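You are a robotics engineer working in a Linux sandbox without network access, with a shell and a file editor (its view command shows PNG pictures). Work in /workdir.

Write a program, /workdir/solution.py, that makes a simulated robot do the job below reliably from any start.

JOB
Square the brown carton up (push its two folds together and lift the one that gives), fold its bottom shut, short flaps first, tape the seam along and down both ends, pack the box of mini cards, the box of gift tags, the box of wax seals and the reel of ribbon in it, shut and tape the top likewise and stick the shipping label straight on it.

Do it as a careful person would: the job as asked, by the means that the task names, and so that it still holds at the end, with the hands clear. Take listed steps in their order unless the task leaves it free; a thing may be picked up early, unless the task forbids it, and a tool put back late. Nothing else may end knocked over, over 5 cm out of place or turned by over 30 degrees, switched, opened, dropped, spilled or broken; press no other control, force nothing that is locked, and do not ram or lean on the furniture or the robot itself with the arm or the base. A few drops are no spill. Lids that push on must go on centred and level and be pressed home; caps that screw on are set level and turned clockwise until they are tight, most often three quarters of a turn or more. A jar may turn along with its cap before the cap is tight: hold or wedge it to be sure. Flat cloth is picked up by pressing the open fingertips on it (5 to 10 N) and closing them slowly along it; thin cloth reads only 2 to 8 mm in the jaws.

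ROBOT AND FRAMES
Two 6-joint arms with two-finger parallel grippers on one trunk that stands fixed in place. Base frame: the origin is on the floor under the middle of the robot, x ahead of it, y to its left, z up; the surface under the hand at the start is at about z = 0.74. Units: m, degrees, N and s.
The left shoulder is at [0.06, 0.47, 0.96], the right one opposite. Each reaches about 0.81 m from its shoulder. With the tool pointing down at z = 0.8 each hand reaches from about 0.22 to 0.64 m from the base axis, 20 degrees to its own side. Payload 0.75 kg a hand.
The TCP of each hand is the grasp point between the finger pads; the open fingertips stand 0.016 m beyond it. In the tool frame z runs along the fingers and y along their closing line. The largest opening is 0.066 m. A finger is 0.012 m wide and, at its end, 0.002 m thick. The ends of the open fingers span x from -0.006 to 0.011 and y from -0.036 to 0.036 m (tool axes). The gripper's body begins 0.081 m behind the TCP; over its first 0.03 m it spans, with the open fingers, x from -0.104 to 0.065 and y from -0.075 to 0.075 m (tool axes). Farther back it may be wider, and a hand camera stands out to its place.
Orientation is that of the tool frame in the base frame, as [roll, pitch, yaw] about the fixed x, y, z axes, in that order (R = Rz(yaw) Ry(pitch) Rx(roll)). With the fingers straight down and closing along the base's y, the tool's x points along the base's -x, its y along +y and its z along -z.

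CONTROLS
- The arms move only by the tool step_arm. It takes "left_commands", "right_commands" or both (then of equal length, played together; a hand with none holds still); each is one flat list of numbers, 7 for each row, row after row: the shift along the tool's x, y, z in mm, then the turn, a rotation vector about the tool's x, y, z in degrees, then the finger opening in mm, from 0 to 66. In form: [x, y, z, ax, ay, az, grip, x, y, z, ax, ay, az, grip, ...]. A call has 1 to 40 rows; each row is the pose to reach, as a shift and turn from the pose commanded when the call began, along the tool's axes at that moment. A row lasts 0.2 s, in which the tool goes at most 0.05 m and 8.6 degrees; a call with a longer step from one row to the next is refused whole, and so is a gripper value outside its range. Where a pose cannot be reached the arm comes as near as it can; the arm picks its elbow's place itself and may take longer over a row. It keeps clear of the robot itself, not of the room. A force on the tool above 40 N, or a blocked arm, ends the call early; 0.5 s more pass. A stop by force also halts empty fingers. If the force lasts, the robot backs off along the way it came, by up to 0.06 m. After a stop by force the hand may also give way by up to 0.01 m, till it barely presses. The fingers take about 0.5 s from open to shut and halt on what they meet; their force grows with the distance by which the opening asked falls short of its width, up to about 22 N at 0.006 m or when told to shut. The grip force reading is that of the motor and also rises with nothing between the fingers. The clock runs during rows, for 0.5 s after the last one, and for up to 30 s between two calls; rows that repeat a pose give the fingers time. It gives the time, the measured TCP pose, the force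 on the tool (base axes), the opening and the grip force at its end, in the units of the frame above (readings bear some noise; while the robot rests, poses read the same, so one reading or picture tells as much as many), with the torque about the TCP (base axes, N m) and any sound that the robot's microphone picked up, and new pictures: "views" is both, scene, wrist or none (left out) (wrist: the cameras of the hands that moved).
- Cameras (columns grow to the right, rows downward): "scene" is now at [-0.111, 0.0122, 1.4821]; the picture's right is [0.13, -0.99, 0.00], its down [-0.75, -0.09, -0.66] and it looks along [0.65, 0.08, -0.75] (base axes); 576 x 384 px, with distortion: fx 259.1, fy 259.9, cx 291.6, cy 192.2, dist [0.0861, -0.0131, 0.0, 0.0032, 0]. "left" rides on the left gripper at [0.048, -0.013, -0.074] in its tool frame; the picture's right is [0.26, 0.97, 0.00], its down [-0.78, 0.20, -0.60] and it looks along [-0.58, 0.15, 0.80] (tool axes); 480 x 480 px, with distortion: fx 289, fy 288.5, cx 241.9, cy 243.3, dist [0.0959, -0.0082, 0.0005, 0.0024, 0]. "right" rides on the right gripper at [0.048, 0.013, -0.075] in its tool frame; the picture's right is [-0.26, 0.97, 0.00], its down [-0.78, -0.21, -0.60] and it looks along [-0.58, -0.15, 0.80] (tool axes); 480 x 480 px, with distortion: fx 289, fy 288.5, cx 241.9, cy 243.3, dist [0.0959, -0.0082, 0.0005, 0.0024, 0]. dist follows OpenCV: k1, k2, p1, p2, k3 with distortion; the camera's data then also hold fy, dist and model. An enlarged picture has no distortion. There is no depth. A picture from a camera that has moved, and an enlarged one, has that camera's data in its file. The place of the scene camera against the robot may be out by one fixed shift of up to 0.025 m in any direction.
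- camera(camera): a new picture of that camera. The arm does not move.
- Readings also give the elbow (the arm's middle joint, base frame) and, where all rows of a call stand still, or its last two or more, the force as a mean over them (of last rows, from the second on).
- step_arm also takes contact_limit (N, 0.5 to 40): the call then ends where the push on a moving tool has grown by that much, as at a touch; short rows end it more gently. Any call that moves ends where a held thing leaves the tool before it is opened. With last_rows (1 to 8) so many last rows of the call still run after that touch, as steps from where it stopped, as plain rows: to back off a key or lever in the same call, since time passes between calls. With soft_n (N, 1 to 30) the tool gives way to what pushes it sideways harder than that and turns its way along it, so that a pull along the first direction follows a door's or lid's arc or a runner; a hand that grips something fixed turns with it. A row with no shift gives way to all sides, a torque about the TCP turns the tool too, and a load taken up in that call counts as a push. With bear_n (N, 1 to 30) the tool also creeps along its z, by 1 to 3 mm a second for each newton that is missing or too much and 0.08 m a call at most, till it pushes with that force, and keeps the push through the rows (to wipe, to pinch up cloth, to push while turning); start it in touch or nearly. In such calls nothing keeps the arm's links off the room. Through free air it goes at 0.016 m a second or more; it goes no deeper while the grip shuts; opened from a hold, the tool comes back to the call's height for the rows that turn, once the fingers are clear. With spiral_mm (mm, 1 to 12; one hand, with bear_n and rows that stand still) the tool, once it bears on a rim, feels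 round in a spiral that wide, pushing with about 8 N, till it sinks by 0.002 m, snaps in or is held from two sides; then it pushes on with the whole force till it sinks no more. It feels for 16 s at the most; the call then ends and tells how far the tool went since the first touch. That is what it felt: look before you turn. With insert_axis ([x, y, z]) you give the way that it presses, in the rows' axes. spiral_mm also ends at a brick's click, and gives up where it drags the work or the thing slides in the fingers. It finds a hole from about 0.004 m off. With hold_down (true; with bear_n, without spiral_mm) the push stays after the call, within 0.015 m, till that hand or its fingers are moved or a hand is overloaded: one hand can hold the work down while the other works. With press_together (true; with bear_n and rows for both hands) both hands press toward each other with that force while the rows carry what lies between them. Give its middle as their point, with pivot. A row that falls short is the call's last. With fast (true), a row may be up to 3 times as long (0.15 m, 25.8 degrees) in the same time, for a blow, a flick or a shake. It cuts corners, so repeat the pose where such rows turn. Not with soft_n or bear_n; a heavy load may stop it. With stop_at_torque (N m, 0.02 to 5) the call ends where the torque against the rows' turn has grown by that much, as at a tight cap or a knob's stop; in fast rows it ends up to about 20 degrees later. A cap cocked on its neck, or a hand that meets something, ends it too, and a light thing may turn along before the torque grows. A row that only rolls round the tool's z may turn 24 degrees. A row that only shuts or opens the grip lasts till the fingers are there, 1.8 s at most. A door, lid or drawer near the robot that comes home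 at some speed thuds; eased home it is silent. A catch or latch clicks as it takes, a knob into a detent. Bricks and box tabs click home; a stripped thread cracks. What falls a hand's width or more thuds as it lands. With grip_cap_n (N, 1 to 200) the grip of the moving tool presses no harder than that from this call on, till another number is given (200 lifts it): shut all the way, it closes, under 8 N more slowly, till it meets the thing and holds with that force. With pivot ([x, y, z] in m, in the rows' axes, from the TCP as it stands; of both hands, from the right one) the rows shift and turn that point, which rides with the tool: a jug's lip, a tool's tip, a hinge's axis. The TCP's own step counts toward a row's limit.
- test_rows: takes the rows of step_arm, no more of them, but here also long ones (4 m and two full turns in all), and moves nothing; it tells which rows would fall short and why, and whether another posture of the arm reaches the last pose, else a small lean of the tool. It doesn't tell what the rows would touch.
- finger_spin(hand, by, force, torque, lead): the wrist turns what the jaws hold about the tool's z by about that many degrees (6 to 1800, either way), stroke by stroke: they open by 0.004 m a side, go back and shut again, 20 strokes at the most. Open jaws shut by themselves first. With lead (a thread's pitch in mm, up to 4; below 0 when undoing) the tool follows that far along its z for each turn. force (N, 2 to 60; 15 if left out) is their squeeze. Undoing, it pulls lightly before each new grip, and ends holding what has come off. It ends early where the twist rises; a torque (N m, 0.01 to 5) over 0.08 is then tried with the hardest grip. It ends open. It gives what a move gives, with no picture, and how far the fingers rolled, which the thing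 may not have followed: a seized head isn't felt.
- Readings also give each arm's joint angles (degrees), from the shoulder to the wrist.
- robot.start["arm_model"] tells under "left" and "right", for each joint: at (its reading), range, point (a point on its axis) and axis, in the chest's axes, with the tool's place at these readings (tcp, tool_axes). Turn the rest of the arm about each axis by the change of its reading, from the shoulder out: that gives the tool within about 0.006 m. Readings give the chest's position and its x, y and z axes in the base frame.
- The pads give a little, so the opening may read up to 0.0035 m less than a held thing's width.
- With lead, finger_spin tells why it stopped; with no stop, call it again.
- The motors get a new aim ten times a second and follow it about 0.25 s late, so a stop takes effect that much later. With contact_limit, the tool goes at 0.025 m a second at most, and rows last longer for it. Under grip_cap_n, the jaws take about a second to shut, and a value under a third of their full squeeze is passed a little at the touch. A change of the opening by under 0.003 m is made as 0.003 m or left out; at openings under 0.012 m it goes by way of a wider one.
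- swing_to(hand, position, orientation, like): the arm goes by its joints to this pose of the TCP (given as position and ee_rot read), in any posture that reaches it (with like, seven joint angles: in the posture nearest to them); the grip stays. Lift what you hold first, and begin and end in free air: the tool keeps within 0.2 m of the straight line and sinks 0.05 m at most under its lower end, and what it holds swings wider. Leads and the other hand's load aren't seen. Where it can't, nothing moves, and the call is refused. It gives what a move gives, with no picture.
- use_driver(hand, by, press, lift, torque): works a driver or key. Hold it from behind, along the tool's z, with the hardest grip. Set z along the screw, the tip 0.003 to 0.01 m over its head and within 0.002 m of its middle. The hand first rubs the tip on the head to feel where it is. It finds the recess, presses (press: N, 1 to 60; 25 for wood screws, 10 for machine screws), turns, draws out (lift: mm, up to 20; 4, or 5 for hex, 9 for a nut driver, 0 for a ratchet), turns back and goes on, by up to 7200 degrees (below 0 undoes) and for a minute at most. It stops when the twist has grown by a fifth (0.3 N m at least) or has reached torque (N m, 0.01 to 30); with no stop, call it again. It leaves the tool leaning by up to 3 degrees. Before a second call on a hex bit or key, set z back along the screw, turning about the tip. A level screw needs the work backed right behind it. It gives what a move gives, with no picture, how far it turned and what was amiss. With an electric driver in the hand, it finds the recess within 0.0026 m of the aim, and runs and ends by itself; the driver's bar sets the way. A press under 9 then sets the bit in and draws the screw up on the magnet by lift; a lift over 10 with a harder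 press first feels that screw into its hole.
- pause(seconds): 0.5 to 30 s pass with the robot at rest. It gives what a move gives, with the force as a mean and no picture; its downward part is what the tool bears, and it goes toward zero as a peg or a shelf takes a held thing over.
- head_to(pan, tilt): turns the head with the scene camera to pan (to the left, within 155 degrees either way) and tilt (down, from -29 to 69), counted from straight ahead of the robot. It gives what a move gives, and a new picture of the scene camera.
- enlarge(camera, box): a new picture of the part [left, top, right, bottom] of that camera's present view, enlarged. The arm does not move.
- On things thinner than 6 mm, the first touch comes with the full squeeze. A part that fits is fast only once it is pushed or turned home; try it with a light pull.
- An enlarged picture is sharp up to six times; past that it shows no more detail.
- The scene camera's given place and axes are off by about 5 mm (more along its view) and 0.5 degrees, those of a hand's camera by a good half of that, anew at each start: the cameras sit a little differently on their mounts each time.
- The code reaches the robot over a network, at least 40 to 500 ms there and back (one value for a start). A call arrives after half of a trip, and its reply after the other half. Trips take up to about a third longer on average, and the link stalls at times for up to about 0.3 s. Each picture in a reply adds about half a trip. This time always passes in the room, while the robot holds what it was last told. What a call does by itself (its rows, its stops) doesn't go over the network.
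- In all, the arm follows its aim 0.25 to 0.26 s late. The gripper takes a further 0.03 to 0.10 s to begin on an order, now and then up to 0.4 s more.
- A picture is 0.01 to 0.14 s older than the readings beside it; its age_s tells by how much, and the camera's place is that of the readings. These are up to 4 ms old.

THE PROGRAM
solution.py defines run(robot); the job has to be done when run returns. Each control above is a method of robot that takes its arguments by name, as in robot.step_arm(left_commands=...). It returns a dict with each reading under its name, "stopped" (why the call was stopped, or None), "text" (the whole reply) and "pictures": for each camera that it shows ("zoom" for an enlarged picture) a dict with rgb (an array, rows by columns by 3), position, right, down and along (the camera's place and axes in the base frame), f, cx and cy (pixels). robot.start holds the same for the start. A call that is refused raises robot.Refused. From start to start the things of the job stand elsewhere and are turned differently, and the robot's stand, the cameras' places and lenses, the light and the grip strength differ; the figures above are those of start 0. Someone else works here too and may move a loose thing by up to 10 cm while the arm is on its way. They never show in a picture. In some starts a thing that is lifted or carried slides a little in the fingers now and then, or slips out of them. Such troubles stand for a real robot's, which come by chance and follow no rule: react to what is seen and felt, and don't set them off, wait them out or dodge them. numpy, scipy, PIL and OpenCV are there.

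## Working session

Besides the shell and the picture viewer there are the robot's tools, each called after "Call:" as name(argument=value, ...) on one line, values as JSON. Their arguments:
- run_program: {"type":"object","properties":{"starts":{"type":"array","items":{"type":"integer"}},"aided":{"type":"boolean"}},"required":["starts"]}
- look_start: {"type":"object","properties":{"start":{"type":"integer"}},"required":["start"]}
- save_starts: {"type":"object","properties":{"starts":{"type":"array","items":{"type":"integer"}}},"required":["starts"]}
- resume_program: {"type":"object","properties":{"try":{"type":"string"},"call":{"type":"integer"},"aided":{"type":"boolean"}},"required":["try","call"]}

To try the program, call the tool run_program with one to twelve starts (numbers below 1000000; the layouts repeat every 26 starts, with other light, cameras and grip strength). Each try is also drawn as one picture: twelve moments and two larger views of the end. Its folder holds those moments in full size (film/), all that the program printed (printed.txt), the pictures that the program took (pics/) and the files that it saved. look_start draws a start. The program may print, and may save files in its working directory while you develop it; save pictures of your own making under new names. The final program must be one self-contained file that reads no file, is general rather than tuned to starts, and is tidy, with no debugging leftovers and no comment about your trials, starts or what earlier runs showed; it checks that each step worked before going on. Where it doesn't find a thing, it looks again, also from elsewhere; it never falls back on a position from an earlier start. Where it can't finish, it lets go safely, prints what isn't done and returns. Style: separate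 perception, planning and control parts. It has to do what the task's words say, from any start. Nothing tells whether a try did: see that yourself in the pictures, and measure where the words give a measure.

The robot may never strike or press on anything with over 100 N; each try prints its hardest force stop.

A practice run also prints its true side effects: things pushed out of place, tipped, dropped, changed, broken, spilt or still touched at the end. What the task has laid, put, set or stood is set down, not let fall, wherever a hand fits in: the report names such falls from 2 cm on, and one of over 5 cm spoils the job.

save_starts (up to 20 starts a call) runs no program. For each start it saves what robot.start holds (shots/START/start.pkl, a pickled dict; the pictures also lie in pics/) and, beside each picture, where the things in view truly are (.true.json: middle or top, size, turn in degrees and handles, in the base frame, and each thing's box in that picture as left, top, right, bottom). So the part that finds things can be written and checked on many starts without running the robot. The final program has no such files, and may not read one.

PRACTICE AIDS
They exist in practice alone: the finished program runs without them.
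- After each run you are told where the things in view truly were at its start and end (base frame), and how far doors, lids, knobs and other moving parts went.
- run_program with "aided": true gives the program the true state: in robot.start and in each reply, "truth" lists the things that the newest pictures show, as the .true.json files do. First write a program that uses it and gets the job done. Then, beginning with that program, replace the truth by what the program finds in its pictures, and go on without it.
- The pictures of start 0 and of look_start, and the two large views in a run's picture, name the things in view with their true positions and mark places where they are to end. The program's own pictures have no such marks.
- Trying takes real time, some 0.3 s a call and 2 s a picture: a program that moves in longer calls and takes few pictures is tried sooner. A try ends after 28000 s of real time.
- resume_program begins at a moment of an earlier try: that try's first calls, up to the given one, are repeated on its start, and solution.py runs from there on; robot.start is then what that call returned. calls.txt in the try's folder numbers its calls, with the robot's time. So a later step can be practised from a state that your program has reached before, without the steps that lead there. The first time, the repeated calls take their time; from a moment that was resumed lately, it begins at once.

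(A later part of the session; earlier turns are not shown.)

```bash
cd /workdir && cat dev/camera.py dev/shapes.py dev/dbg.py dev/mk.sh dev/lg.sh
```

```text
def ramp(x, low, high):
    return np.clip((x - low) / (high - low), 0, 1)


class View:
    """A picture with its camera; light, warm and tint are its colours, counted from the table's white."""

    def __init__(self, picture, shift=np.zeros(3), white=None):
        self.rgb = np.asarray(picture['rgb'])
        axes = np.column_stack([picture['right'], picture['down'], picture['along']])
        self.pose = Pose(picture['position'] + shift, Rotation.from_matrix(axes).as_matrix())
        self.K = np.array([[picture['f'], 0, picture['cx']], [0, picture.get('fy', picture['f']), picture['cy']], [0, 0, 1]])
        self.dist = np.array(picture.get('dist', np.zeros(5)), float)
        r, g, b = cv2.split(np.log(cv2.GaussianBlur(self.rgb.astype(np.float32), (0, 0), 0.7) + 3))
        self.colours = np.dstack([(r + g + b) / 3, r - b, g - (r + b) / 2])
        self.white = self.table_white() if white is None else white
        self.colours -= self.white
        self.light, self.warm, self.tint = cv2.split(self.colours)

    def table_white(self):
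        grid = np.stack(np.meshgrid(np.linspace(0.28, 0.7, 40), np.linspace(-0.45, 0.45, 60), [TABLE]), -1)
        seen = self.sample(self.colours, self.project(grid.reshape(-1, 3)))
        seen = seen[np.isfinite(seen[:, 0])]
        return np.median(seen[seen[:, 0] >= np.percentile(seen[:, 0], 60)], 0) if len(seen) > 20 else np.float32([5.3, 0, 0])

    @staticmethod
    def sample(image, pixels):
        px = np.asarray(pixels, np.float32)
        where = (px[..., 1].ravel(), px[..., 0].ravel())
        planes = [map_coordinates(p, where, order=1, cval=np.nan) for p in np.moveaxis(np.atleast_3d(image), 2, 0)]
        return np.stack(planes, -1).reshape(px.shape[:-1] + image.shape[2:])

    def project(self, points):
        P = self.pose.inv() @ np.asarray(points, float)
        depth = np.maximum(P[..., 2], 1e-4)
        x, y = P[..., 0] / depth, P[..., 1] / depth
        k1, k2, p1, p2, k3 = self.dist
        r2 = np.minimum(x * x + y * y, 4.0)
        gain = 1 + r2 * (k1 + r2 * (k2 + r2 * k3))
        u = x * gain + 2 * p1 * x * y + p2 * (r2 + 2 * x * x)
        v = y * gain + p1 * (r2 + 2 * y * y) + 2 * p2 * x * y
        return np.stack([self.K[0, 0] * u + self.K[0, 2], self.K[1, 1] * v + self.K[1, 2]], -1)

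    def rays(self, pixels):
        px = np.asarray(pixels, float)
        xy = cv2.undistortPoints(px.reshape(-1, 1, 2), self.K, self.dist).reshape(-1, 2)
        d = np.column_stack([xy, np.ones(len(xy))]) @ self.pose.R.T
        return (d / np.linalg.norm(d, axis=1, keepdims=True)).reshape(px.shape[:-1] + (3,))

    def on_plane(self, pixels, point, normal=Z):
        d = self.rays(pixels)
        return self.pose.p + d * (((point - self.pose.p) @ normal) / (d @ normal))[..., None]

    def at_height(self, pixels, z):
        return self.on_plane(pixels, z * Z)

    def scale(self, points):
        """Pixels to the metre at these points."""
        return self.K[0, 0] / np.maximum((np.asarray(points) - self.pose.p) @ self.pose.R[:, 2], 0.02)


def card_like(colours):
    """How much each colour looks like brown card or the tape on it, from 0 to 1."""
    light, warm, tint = np.moveaxis(np.nan_to_num(colours), -1, 0)
    return ramp(warm, 0.12, 0.40) * ramp(np.abs(tint - 0.03), 0.16, 0.10) * ramp(light, -2.0, -1.6)
LONG, SHORT, DEEP, FLAP, CARD = 0.2, 0.14, 0.1, 0.07, 0.003
WALLS = ('front', 'right', 'back', 'left')


class Carton:
    """The carton: x runs along the long walls, y to the front wall, z to the top. Flap angles count inward."""

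    def __init__(self, pose, corner=90.0, bottom=(0, 0, 0, 0), top=(0, 0, 0, 0)):
        self.pose, self.corner, self.bottom, self.top = pose, corner, np.array(bottom, float), np.array(top, float)

    def faces(self):
        """The outer faces of the four walls, bottom flaps and top flaps, each as a corner and two edges."""
        across = heading(-self.corner)
        faces = np.zeros((3, 4, 3, 3))
        walls = ((X, -SHORT / 2 * across, LONG), (across, LONG / 2 * X, SHORT),
                 (-X, SHORT / 2 * across, LONG), (-across, -LONG / 2 * X, SHORT))
        for i, (along, middle, length) in enumerate(walls):
            out = np.cross(Z, along)
            hinge, width = (DEEP / 2, length) if length == LONG else (DEEP / 2 - CARD, length - 2 * CARD)
            faces[0, i] = middle + CARD * out - (length / 2 + 0.002) * along - hinge * Z, (length + 0.004) * along, 2 * hinge * Z
            for k, (end, fold) in enumerate(((-Z, self.bottom[i]), (Z, self.top[i]))):
                c, s = np.cos(np.radians(fold)), np.sin(np.radians(fold))
                root = middle + CARD * (c * out + max(s, 0) * end) + hinge * end
                faces[k + 1, i] = root - width / 2 * along, width * along, FLAP * (c * end - s * out)
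        faces = faces.reshape(12, 3, 3) @ self.pose.R.T
        faces[:, 0] += self.pose.p
        return faces


def cast(faces, origin, rays):
    """For each ray the nearest face that it meets (-1 for none) and its distance."""
    corner, u, v = faces.transpose(1, 0, 2)
    normal = np.cross(u, v)
    duals = np.linalg.inv(np.stack([u, v, normal], -1))
    far = ((corner - origin) * normal).sum(1) / (rays @ normal.T + 1e-15)
    a, b = (((origin - corner) * d).sum(1) + far * (rays @ d.T) for d in (duals[:, 0], duals[:, 1]))
    far = np.where((far > 0) & (a >= 0) & (a <= 1) & (b >= 0) & (b <= 1), far, np.inf)
    nearest = far.min(1)
    return np.where(np.isfinite(nearest), far.argmin(1), -1), nearest


def rim(faces, count=12):
    """Points round the edges of the faces, with the edges' directions and their faces' numbers."""
    t = (np.arange(count) + 0.7) / (count + 0.4)
    a, b = np.concatenate([t, t, 0 * t, 0 * t + 1]), np.concatenate([0 * t, 0 * t + 1, t, t])
    points = faces[:, None, 0] + a[:, None] * faces[:, None, 1] + b[:, None] * faces[:, None, 2]
    return points.reshape(-1, 3), np.repeat(faces[:, 1:], 2 * count, 1).reshape(-1, 3), np.repeat(np.arange(len(faces)), 4 * count)


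def match_edges(view, faces, reach):
    """Looks across each visible edge of the card for the edge in the picture, up to reach (m) away."""
    points, ways, owner = rim(faces)
    px, scale = view.project(points), view.scale(points)
    tangent = view.project(points + 0.01 * ways) - px
    tangent /= np.linalg.norm(tangent, axis=1, keepdims=True) + 1e-9
    normal = tangent[:, ::-1] * [1, -1]
    distance = np.linalg.norm(points - view.pose.p, axis=1)
    sides = [cast(faces, view.pose.p, view.rays(px + s * 0.003 * scale[:, None] * normal)) for s in (-1, 1)]
    (face_a, _), (face_b, _) = sides
    open_view = cast(faces, view.pose.p, (points - view.pose.p) / distance[:, None])[1] > distance - 0.004
    planes = np.cross(faces[:, 1], faces[:, 2])
    planes /= np.linalg.norm(planes, axis=1, keepdims=True)
    outline = (face_a < 0) != (face_b < 0)
    bend = (face_a >= 0) & (face_b >= 0) & ((np.abs((planes[face_a] * planes[face_b]).sum(1)) < 0.85)
                                            | (np.abs(sides[0][1] - sides[1][1]) > 0.03) & (face_a != face_b))
    inside = (px > 3).all(1) & (px < np.array(view.light.shape[::-1]) - 4).all(1)
    use = np.flatnonzero(open_view & inside & (outline | bend) & ((face_a == owner) | (face_b == owner)))
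    normal = np.where((face_a < 0)[:, None], -normal, normal)[use]
    step = np.maximum(0.5, reach * scale[use] / 14)
    offsets = np.arange(-17, 18) * step[:, None]
    grid = px[use, None, None] + offsets[..., None, None] * normal[:, None, None] \
        + np.arange(-2, 3)[:, None] * (0.0012 * scale[use, None] * tangent[use])[:, None, None]
    strip = view.sample(view.colours, grid).mean(2)
    card, light = card_like(strip), np.nan_to_num(strip[..., 0], nan=-3)
    before, after = (lambda a: (a[:, :-6] + a[:, 1:-5] + a[:, 2:-4]) / 3), (lambda a: (a[:, 4:-2] + a[:, 5:-1] + a[:, 6:]) / 3)
    outer = (before(card) - after(card)) * ramp(light[:, 6:], -1.1, -0.8)
    inner = np.tanh(np.abs(before(light) - after(light)) / 0.25) * np.minimum(before(card), after(card))
    score = np.where(outline[use, None], outer, inner) * (1 - 0.3 * np.linspace(-1, 1, 29) ** 2)
    near = np.abs(np.arange(29) - score.argmax(1)[:, None]) <= 3
    peak = near * np.maximum(score - 0.6 * score.max(1, keepdims=True), 0) + 1e-9 * near
    found = (peak * offsets[:, 3:-3]).sum(1) / peak.sum(1)
    weight = ramp(score.max(1), 0.12, 0.5) * np.where(outline[use], 1.0, 0.6)
    return use, normal, px[use] + found[:, None] * normal, weight, scale[use]


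def fit_faces(views, build, start, spread, reaches=(0.02, 0.012, 0.007, 0.004)):
    """Varies the numbers of build until its faces lie on the card's edges. Returns them and the share of edge that fits."""
    start, spread = np.array(start, float), np.array(spread, float)
    x = start.copy()
    for reach in reaches:
        matches = [match_edges(view, build(x), reach) for view in views]

        def misses(x):
            points = rim(build(x))[0]
            return np.concatenate([((view.project(points[use]) - px) * normal).sum(1) / scale
                                   for view, (use, normal, px, _, scale) in zip(views, matches)])

        weight = np.concatenate([m[3] for m in matches])
        slopes = np.column_stack([(misses(x + 0.01 * s) - misses(x - 0.01 * s)) / 0.02 for s in np.diag(spread)])
        miss, move = misses(x), np.zeros(len(x))
        for width in np.geomspace(reach, reach / 5, 6):
            w = weight / (1 + ((miss + slopes @ move) / width) ** 2) ** 2 / 0.004 ** 2
            move = np.linalg.solve(slopes.T @ (w[:, None] * slopes) + np.eye(len(x)), (start - x) / spread - slopes.T @ (w * miss))
        x = x + move * spread
    fits = (weight > 0.2) & (np.abs(misses(x)) < 0.0025)
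    return x, fits.sum() / max(len(fits), 1)
import os, json, pickle, builtins, warnings, time, traceback
warnings.filterwarnings('ignore')
np.set_printoptions(precision=4,suppress=True,linewidth=200)
def print(*a,**k):
    with open('log.txt','a') as f: builtins.print(*a,file=f)
def truth_of(reply):
    return {t['name']: t for t in (reply.get('truth') or [])}
def f3(v): return np.round(np.asarray(v,float),4).tolist()
class DRig(Rig):
    """Rig with logging, and with its state saved at each call so that tries can be resumed."""
    def __init__(self, robot, resume=None):
        super().__init__(robot)
        os.makedirs('pic',exist_ok=True); self.trace=[]; self.n=0; self.truth=truth_of(robot.start); self.mem={}; self.verbose=True
        if resume:
            run,call=resume
            st=pickle.load(open(f'/workdir/runs/{run}/state.pkl','rb'))[call]
            for s in st['cmd']:
                self.arm[s].reset(Pose(*st['cmd'][s]))
                if 'arm' in st:
                    a=st['arm'][s]; A=self.arm[s]; A.sent=Pose(*a[0]); A.trim=Pose(*a[1]); A.joints,A.drag=a[2:4]
            self.grip=st['grip']; self.n=call; self.mem=st['mem']
            self.truth={**st['truth'],**self.truth}
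        self.states={}
        if resume: self.states={k:v for k,v in pickle.load(open(f'/workdir/runs/{run}/state.pkl','rb')).items() if k<=call}
    def snap(self):
        self.states[self.n]=pickle.loads(pickle.dumps(dict(cmd={s:(p.p,p.R) for s,p in self.cmd.items()},arm={s:((a.sent.p,a.sent.R),(a.trim.p,a.trim.R),a.joints,a.drag) for s,a in self.arm.items()},grip=dict(self.grip),truth=self.truth,mem=self.mem)))
    def dump(self):
        self.snap(); pickle.dump(self.states,open('state.pkl','wb')); pickle.dump(self.trace,open('trace.pkl','wb'))
        if self.trace: print('wall',round(self.trace[-1]['wall']-self.trace[0]['wall']),'s, sim',self.last['t'])
    def call(self,name,**a):
        self.snap()
        r=super().call(name,**a); self.n+=1
        self.truth.update(truth_of(r))
        extra=[l for l in r['text'].split('\n') if not l.startswith(('left_','right_','chest','head pan','t:'))]
        extra=[l[:110] for l in extra if l!='taken' and 'joints allow' not in l and not l.startswith(('stops so far','stopped in'))]
        self.trace.append(dict(n=self.n,name=name,args=a,reply={k:v for k,v in r.items() if k!='pictures'},wall=time.time()))
        for c,p in (r.get('pictures') or {}).items():
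            cv2.imwrite(f'pic/{self.n:03d}_{c}.png',p['rgb'][...,::-1]); self.trace[-1].setdefault('pics',{})[c]={k:v for k,v in p.items() if k!='rgb'}
        if r.get('truth'): self.last_truth=r
        if (extra and name!='enlarge') or r.get('stopped'): print(f'  #{self.n} {name} stopped={str(r.get("stopped"))[:90]} {extra}')
        return r
    def show(self,tag='',sides=('left','right')):
        for s in sides:
            m=self.read(s); c=self.cmd[s]
            print(f'#{self.n} t={self.last["t"]} {tag} {s[0]} p={f3(m.p)} err={np.round(1000*(m.p-c.p),1).tolist()} rerr={np.round(rotvec(m.R@c.R.T),1).tolist()} F={self.last[s+"_force"]} w={self.width(s)} gf={self.last[s+"_gripper_force"]} q={self.joints(s).round().astype(int).tolist()}')
    def zoom(self,P,size,camera='scene'):
        if getattr(self,'scene',None) is None: self.scene=View(self.call('camera',camera='scene')['pictures']['scene'])
        v=self.scene
        c=v.project(P); h=size/np.linalg.norm(P-v.pose.p)*v.K[0,0]/2
        r=self.call('enlarge',camera='scene',box=[int(c[0]-1.5*h),int(c[1]-h),int(c[0]+1.5*h),int(c[1]+h)])
        return View(r['pictures']['zoom'])
    def head(self,pan,tilt):
        self.scene=View(self.call('head_to',pan=pan,tilt=tilt)['pictures']['scene']); return self.scene
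    def cam(self,c): return View(self.call('camera',camera=c)['pictures'][c])
    def parts(self,tag=''):
        T=truth_of(self.last_truth) if hasattr(self,'last_truth') else self.truth
        c=T.get('brown carton',{})
        print(tag,'carton',c.get('centre'),c.get('yaw'),c.get('tilt'),' '.join(f"{''.join(w[0] for w in k[13:].split()[:2]).replace('bb','Bb').replace('bt','Bt')}={t['now']}" for k,t in sorted(T.items()) if 'now' in t and (t['now']>2 or t['now']<-2)))
def pm(side,p,pitch=90,az=None,roll=0):
    """pose with the fingers pitched down by pitch toward azimuth az (default: away from the shoulder); roll 0 has the hand camera underneath"""
    p=np.array(p,float)
    if az is None: az=bearing(p-SHOULDER[side])
    return Pose(p,rot(Z,az)@rot(Y,90+pitch)@rot(Z,roll))

def experiment(fn,resume=None):
    def run(robot):
        g=DRig(robot,resume)
        try: fn(g)
        except Exception: print(traceback.format_exc())
        finally: g.dump()
    return run
def tipat(side,p,pitch,az,roll=0,tip=vec(0.0025,0,0.016)):
    P=pm(side,p,pitch,az,roll); return P.shifted(-P.R@tip)
def reach(g,side,P,n=2,**k):
    """go to P, then correct by the readings"""
    g.go(**{side:P},**k)
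    for i in range(n): g.settle(side)
def gun_log(g,tag):
    t=g.truth['blue tape gun']; print(tag,'gun',t['centre'],t['yaw'],t['tilt'],t.get('handles'),'in tool',f3(g.read('right').inv()@t['centre']),f3(g.read('right').inv()@t['handles'][0]))
def gun_in_tool(g):
    t=g.truth['blue tape gun']; Ti=g.read('right').inv()
    c=Ti@t['centre']; h=Ti@t['handles'][0]-c
    z=unit(np.cross(-h,Y)); R=rot(z,-np.degrees(np.arctan2(0.019,0.0937))); x=R@unit(-h)
    return Pose(c,np.column_stack([x,np.cross(z,x),z]))
ROLLER=vec(0.1415,-0.0505,0.0)
def gun_pose(roller,m_az,beta):
    """gun pose with its roller there, running toward m_az, handle leaning forward by beta"""
    m=heading(m_az); b=np.radians(beta); x=-(Z*np.cos(b)+m*np.sin(b)); z=np.cross(Z,m)
    R=np.column_stack([x,np.cross(z,x),z]); return Pose(roller-R@ROLLER,R)
def press_down(g,targets,over=0.014,keep=0.003):
    """targets: side->pose at the expected surface; returns side->pose (command) that rests lightly on it"""
    g.go(**{s:P.shifted(-over*Z) for s,P in targets.items()},speed=0.05,rest=1)
    dz={s:g.read(s).p[2]-P.p[2] for s,P in targets.items()}
    g.show('press',list(targets))
    g.go(**{s:P.shifted((dz[s]-keep)*Z) for s,P in targets.items()},speed=0.05)
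    return {s:dz[s]-keep for s in dz}
def T3(g,name): return np.array(g.truth['brown carton'+name]['centre'])
def true_carton(g):
    """frame at the body's centre: x left->right wall, y toward the front wall, z toward the top"""
    T=truth_of(g.last_truth) if hasattr(g,"last_truth") else g.truth; c=T['brown carton']; F=np.array(c['centre'])
    ax=lambda n: unit(T['brown carton '+n]['axis']) if 'brown carton '+n in T else None
    ez=None
    for n,s in (('left wall',-1),('back wall',-1),('right wall',-1)):
        if ax(n) is not None: ez=s*ax(n); break
    ex=None
    for n,s in (('back bottom flap',1),('front bottom flap',-1),('back top flap',-1),('front top flap',1)):
        if ax(n) is not None: ex=s*ax(n); break
    if ex is None: ex=heading(c['yaw'])
    ex=unit(ex-ez*(ex@ez)); ey=np.cross(ez,ex)
    w=[T['brown carton '+n]['now'] for n in ('left wall','right wall') if 'brown carton '+n in T] or [180-T['brown carton back wall']['now']]
    a=np.radians(w[0])
    return Pose(F-0.0715*np.sin(a)*ey+0.07*np.cos(a)*ex,np.column_stack([ex,ey,ez])),w[0]
TIP=vec(0.0025,0,0.016)
def hand(p,z,x=None,y=None):
    R=tool_axes(z,x=x,y=y); return Pose(p-R@TIP,R)
def check(side,poses,tag=''):
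    for i,P in enumerate(poses):
        q=solve(side,P)
        if q is None or (q<LIMITS[:,0]).any() or (q>LIMITS[:,1]).any(): print('  !!',tag,side,i,P,None if q is None else q.round())
#!/bin/bash
# usage: mk.sh experiment.py  (also dry-runs it when it names a resume point)
cd /workdir; cat dev/base.py dev/motion.py dev/camera.py dev/shapes.py dev/dbg.py "$@" > solution.py; python3 -m py_compile solution.py
r=$(grep -oP "experiment\(main,\('\K[^']+',\s*\d+" solution.py | tail -1 | tr -d "' " | tr ',' ' '); [ -n "$r" ] && python3 dev/dry.py $r
exit 0
#!/bin/bash
n=$(ls /workdir/runs | tail -1 | cut -c1-3); [ -n "$1" ] && n=$(printf %03d $1)
for d in /workdir/runs/${n}_start${2:-*}; do echo "== $d"; cat $d/log.txt; done
```

```bash
cd /workdir && for f in e8 e9 e11 e14 e19 e22 e23; do echo "#### $f"; cat exp/$f.py; done
```

```text
#### e8
def main(g):
    c=g.truth['brown carton']; yaw=c['yaw']; ex=heading(yaw); C=vec(*c['centre'][:2],0.74); ez=heading(yaw+90)
    Lf=C-0.1*ex; H=C+0.1*ex; Rf=C+0.24*ex
    g.head(0,48)
    lp=lambda d,z: tipat('left',Lf-d*ex+z*Z,50,yaw)
    rp=lambda p,pitch=65: tipat('right',p,pitch,yaw+180)
    def look(tag): g.zoom(C+0.05*Z,0.33); g.parts(tag)
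    g.go(left=[lp(0.03,0.12),lp(0.03,0.03)],right=[rp(Rf+0.03*ex+z*Z) for z in (0.12,0.03)],grip=50)
    dz=press_down(g,dict(left=lp(0.03,0),right=rp(Rf+0.03*ex))); print(dz)
    g.go(left=lp(-0.008,dz['left']),right=rp(Rf-0.012*ex+dz['right']*Z),speed=0.04); g.show('push'); look('push')
    arc=lambda a,r=0.128,pitch=65: rp(H+r*(np.cos(np.radians(a))*ex+np.sin(np.radians(a))*Z)+(dz['right']+0.002)*Z,pitch)
    g.go(right=[arc(a) for a in (10,20,30,40,50)]+[arc(60,0.124),arc(70,0.12)],speed=0.08); look('70')
    if g.truth['brown carton left wall']['now']<30: return
    c=g.truth['brown carton']; yaw=c['yaw']; ex=heading(yaw); C=vec(*c['centre'][:2],0.74); H=C+0.1*ex; Lf=C-0.1*ex
    g.go(left=tipat('left',Lf-0.002*ex+dz['left']*Z,30,yaw),speed=0.05)
    g.go(right=[arc(a,0.118) for a in (80,90,100,110,120)],speed=0.08); look('120'); g.show('120')
    g.go(right=[arc(a,0.118) for a in (110,100,90,80,70,60)],speed=0.08); look('rel')
    g.go(right=[arc(a,0.118) for a in (70,80,90,100,110,120)]+[arc(130,0.122),arc(140,0.125)],speed=0.08); look('140'); g.show('140')
    g.go(right=[arc(130,0.122)]+[arc(a,0.118) for a in (120,110,100,90,80,70,60)],speed=0.08); look('rel')
    g.call('pause',seconds=5); look('5s')
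run=experiment(main)
#### e9
def main(g):
    c=g.truth['brown carton']; yaw=c['yaw']; ex=heading(yaw); C=vec(*c['centre'][:2],0.74); H=C+0.1*ex
    g.head(0,48)
    c=g.truth['brown carton']; C=vec(*c['centre'][:2],0.74); H=C+0.1*ex
    def look(tag): g.zoom(C+0.05*Z,0.36); g.parts(tag)
    rp=lambda p,pitch=65: tipat('right',p,pitch,yaw+180)
    arc=lambda a,r=0.118,pitch=65: rp(H+r*(np.cos(np.radians(a))*ex+np.sin(np.radians(a))*Z),pitch)
    L=g.cmd['left']
    g.go(left=[L.shifted(-0.1*ex+0.02*Z),L.shifted(-0.2*ex+0.15*Z)],speed=0.1); look('left off')
    g.go(right=[arc(a,0.122) for a in (125,135,145)],speed=0.05); look('145'); g.show('145',['right'])
    R=g.cmd['right']
    g.go(right=[R.shifted(0.02*ex+0.04*Z),R.shifted(0.12*ex+0.1*Z),R.shifted(0.25*ex+0.12*Z)],speed=0.1); look('rel')
    g.call('pause',seconds=10); look('10s')
run=experiment(main,('012_start16',10))
#### e11
def main(g):
    g.head(0,44)
    C,w=true_carton(g); print(C,w)
    def look(tag): g.zoom(vec(0.42,0,0.86),0.42); g.parts(tag)
    def pinch(C,back,pitch,off=35):
        ex,ey,ez=C.R.T; z=ez*np.cos(np.radians(off))-ex*np.sin(np.radians(off))
        Rf=rot(ex,-pitch) if (rot(ex,-pitch)@ez)@ey>0 else rot(ex,pitch)
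        R=Rf@tool_axes(z,x=ez); h=C@vec(0,-0.0715,-0.05)
        return Pose(h-Rf@ez*0.056-back*R[:,2],R)
    W=[pinch(C,0.08,15).shifted(0.08*Z),pinch(C,0.06,10),pinch(C,0,10)]; check('right',W); print([solve('right',P).round().tolist() for P in W])
    g.go(right=W,left=pm('left',(0.3,0.35,1.05)),grip=50); g.show('pre',['right']); look('pre')
    g.jaws('right',0); g.show('shut',['right']); look('shut')
    ex=C.R[:,0]; goal=vec(0.40,0.0,0.74+0.12)
    def at(t):
        Q=C.turned(ex,-90*t); a=np.radians(90*t)
        Q.p=C.p+(goal-C.p)*t; Q.p[2]=0.74+0.073*np.cos(a)+0.12*np.sin(a)+0.03*min(1,3*t)
        return Q
    W=[pinch(at(t),0,10-10*t) for t in np.linspace(0,1,10)]; check('right',W); print([solve('right',P).round().tolist() for P in W[::3]])
    g.go(right=W[:4],speed=0.1); look('30')
    g.go(right=W[4:7],speed=0.1); look('60')
    g.go(right=W[7:],speed=0.1); look('90'); g.show('up',['right']); print(true_carton(g))
    g.go(right=W[-1].shifted(-0.033*Z),speed=0.04); g.show('down',['right']); look('down')
    g.jaws('right',40); Q=at(1).shifted(-0.03*Z)
    g.go(right=[pinch(Q,0.05,0),pinch(Q,0.15,0)]); look('free'); print(true_carton(g))
run=experiment(main,('013_start16',16))
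#### e14
def main(g):
    g.head(0,42)
    g.go(right=g.cmd['right'].shifted(-0.008*Z),speed=0.04); g.cam('scene')
    C,w=true_carton(g); print(C,w)
    def look(tag): g.zoom(C.p+0.04*Z,0.36); g.parts(tag)
    SG=dict(left=-1,right=1)
    def frame():
        H={s:T3(g,f' {s} wall')*vec(1,1,0)+0.907*Z for s in SG}; return H,unit(H['right']-H['left'])
    H,ex=frame(); ey=np.cross(-Z,ex)
    def at(s,a,r=0.052,gap=0.004,pitch=None,y=0):
        i=-SG[s]*ex; c,n=np.cos(np.radians(a)),np.sin(np.radians(a))
        p=np.radians(np.interp(a,[0,90,140],[30,42,68]) if pitch is None else pitch)
        return hand(H[s]+r*(Z*c+i*n)+gap*(Z*n-i*c)-0.006*Z+y*ey,i*np.cos(p)-Z*np.sin(p),x=-Z-i)
    s='left'; y=-0.025
    g.go(left=[at(s,0,0.13,0.05,y=y),at(s,0,gap=0.03,y=y)],grip=0)
    for a in (10,25,45,70,95):
        g.go(left=at(s,a,y=y),speed=0.05); g.show(f'{a}',[s]); look(f'{a}')
    g.go(left=[at(s,a,y=y) for a in (70,50,30,10,-10)],speed=0.1); look('rel')
    g.jaws('right',40); R=g.cmd['right']
    g.go(right=[R.shifted(-0.06*R.R[:,2]),at('right',0,0.15,0.06),at('right',0,gap=0.03)]); look('free')
    H,ex=frame()
    g.go(**{s:at(s,0,gap=0.02) for s in SG},grip=0)
    for a in (20,45,70,90):
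        g.go(**{s:at(s,a) for s in SG},speed=0.05); g.show(f'{a}'); look(f'{a}')
        if true_carton(g)[1]<60: return
run=experiment(main,('015_start16',28))
#### e19
def main(g):
    g.head(0,42)
    C,w=true_carton(g); print(C,w)
    def look(tag): g.zoom(C.p+0.04*Z,0.36); g.parts(tag)
    SG=dict(left=-1,right=1); ex,ey,_=C.R.T
    for s in ('right','left'):
        o='left' if s=='right' else 'right'
        P=pm(o,(0.3,-0.35*SG[o],1.1)); g.swing(o,P,like=solve(o,P))
        C,w=true_carton(g); ex,ey,_=C.R.T
        H=C@vec(SG[s]*0.1,0,-0.047); i=-SG[s]*ex
        def at(inn,up,tilt=3):
            t=np.radians(tilt)
            return hand(H+inn*i+up*Z-0.012*ey,-Z*np.cos(t)-ey*np.sin(t),x=ey)
        P=at(0.012,0.1); print(solve(s,P).round()); g.swing(s,P,like=solve(s,P))
        g.go(**{s:at(0.012,0.02)},grip=46)
        g.go(**{s:at(0.012,-0.036)},speed=0.05); g.show('down',[s]); look('down')
        for op in (22,15):
            g.play({s:[(at(op/2000-0.003,-0.036),op)]*3}); g.show(f'{op}',[s]); look(f'{op}')
        g.go(**{s:at(0.012,-0.036)},grip=46,rest=1)
        g.go(**{s:at(0.012,0.1)}); look('free')
run=experiment(main,('023_start16',87))
#### e22
def main(g):
    g.head(0,42)
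    C,w=true_carton(g); print(C,w)
    def look(tag): g.zoom(C.p+0.04*Z,0.33); g.parts(tag)
    SG=dict(left=-1,right=1); ex,ey,_=C.R.T; more=dict(left=0,right=0.008)
    def at(s,x,h):
        H=C@vec(0,SG[s]*0.0715,-0.051)
        return tipat(s,H-SG[s]*ey*(x+more[s]-0.006)+(h+0.002)*Z,*dict(left=(56,-78,25),right=(35,40,-15))[s])
    for x,h in ((0.012,0.052),(0.03,0.046),(0.04,0.036),(0.043,0.02),(0.043,-0.006)):
        r=g.go(**{s:at(s,x,h) for s in SG},speed=0.05); g.show(f'{x} {h}'); look(f'{x} {h}')
        if r['stopped']: return
        for s in SG: more[s]+=0.7*((g.cmd[s].p-g.read(s).p)@(-SG[s]*ey)-(more[s]-(0.008 if s=='right' else 0)))
        print(more)
    g.go(**{s:[at(s,0.04,0.03),at(s,0.02,0.06),at(s,0,0.1).shifted(SG[s]*0.1*ex)] for s in SG}); look('free')
run=experiment(main,('031_start16',120))
#### e23
def main(g):
    g.head(-15,42)
    C,w=true_carton(g); print(C,w); ex,ey,_=C.R.T
    t=g.truth['blue tape gun']; G=Pose(t['centre'],rot(Z,t['yaw']))
    P=pm('right',G@vec(-0.102,-0.019,0.0),75,t['yaw'])
    g.swing('right',P.shifted(0.2*Z))
    W=C.p*vec(1,1,0)+0.83*Z-0.103*ex
    L=lambda p,az=-80: tipat('left',p,25,az)
    g.go(left=[L(W-0.08*ex+0.16*Z),L(W-0.03*ex)],grip=66)
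    g.go(left=L(vec(0.36,-0.01,0.83),-75),speed=0.06)
    g.go(left=[L(vec(0.35,0.06,0.85),-75),L(vec(0.33,0.15,1.0),-75)])
    g.go(right=P.shifted(0.05*Z),grip=44); g.settle('right')
    g.go(right=P,speed=0.05); g.show('down',['right'])
    g.jaws('right',0); g.show('shut',['right']); g.cam('right'); gun_log(g,'shut')
    gx=G.R[:,0]
    g.go(right=[P.shifted(dz*Z+dx*gx) for dz,dx in ((0.08,0.01),(0.16,0.05),(0.22,0.08),(0.30,0.08))],speed=0.08); g.show('up',['right'])
    def look(tag): g.zoom(g.read('right').p-0.08*Z,0.45); gun_log(g,tag); G=g.read('right')@gun_in_tool(g); print('   xg',f3(G.R[:,0]),'zg',f3(G.R[:,2]))
    look('hang')
    p=vec(0.40,-0.33,1.13)
    g.go(right=pm('right',p,80,5)); 
    g.go(right=[pm('right',p,80,5,r) for r in (-60,-120,-175)],spin=40); g.show('rolled',['right']); look('rolled')
    for pitch in (55,30,45):
        g.go(right=pm('right',p,pitch,5,-180),spin=20); g.show('pitch',['right']); look(f'pitch{pitch}')
    g.cam('right'); g.cam('scene'); g.parts()
run=experiment(main,('032_start16',133))
```

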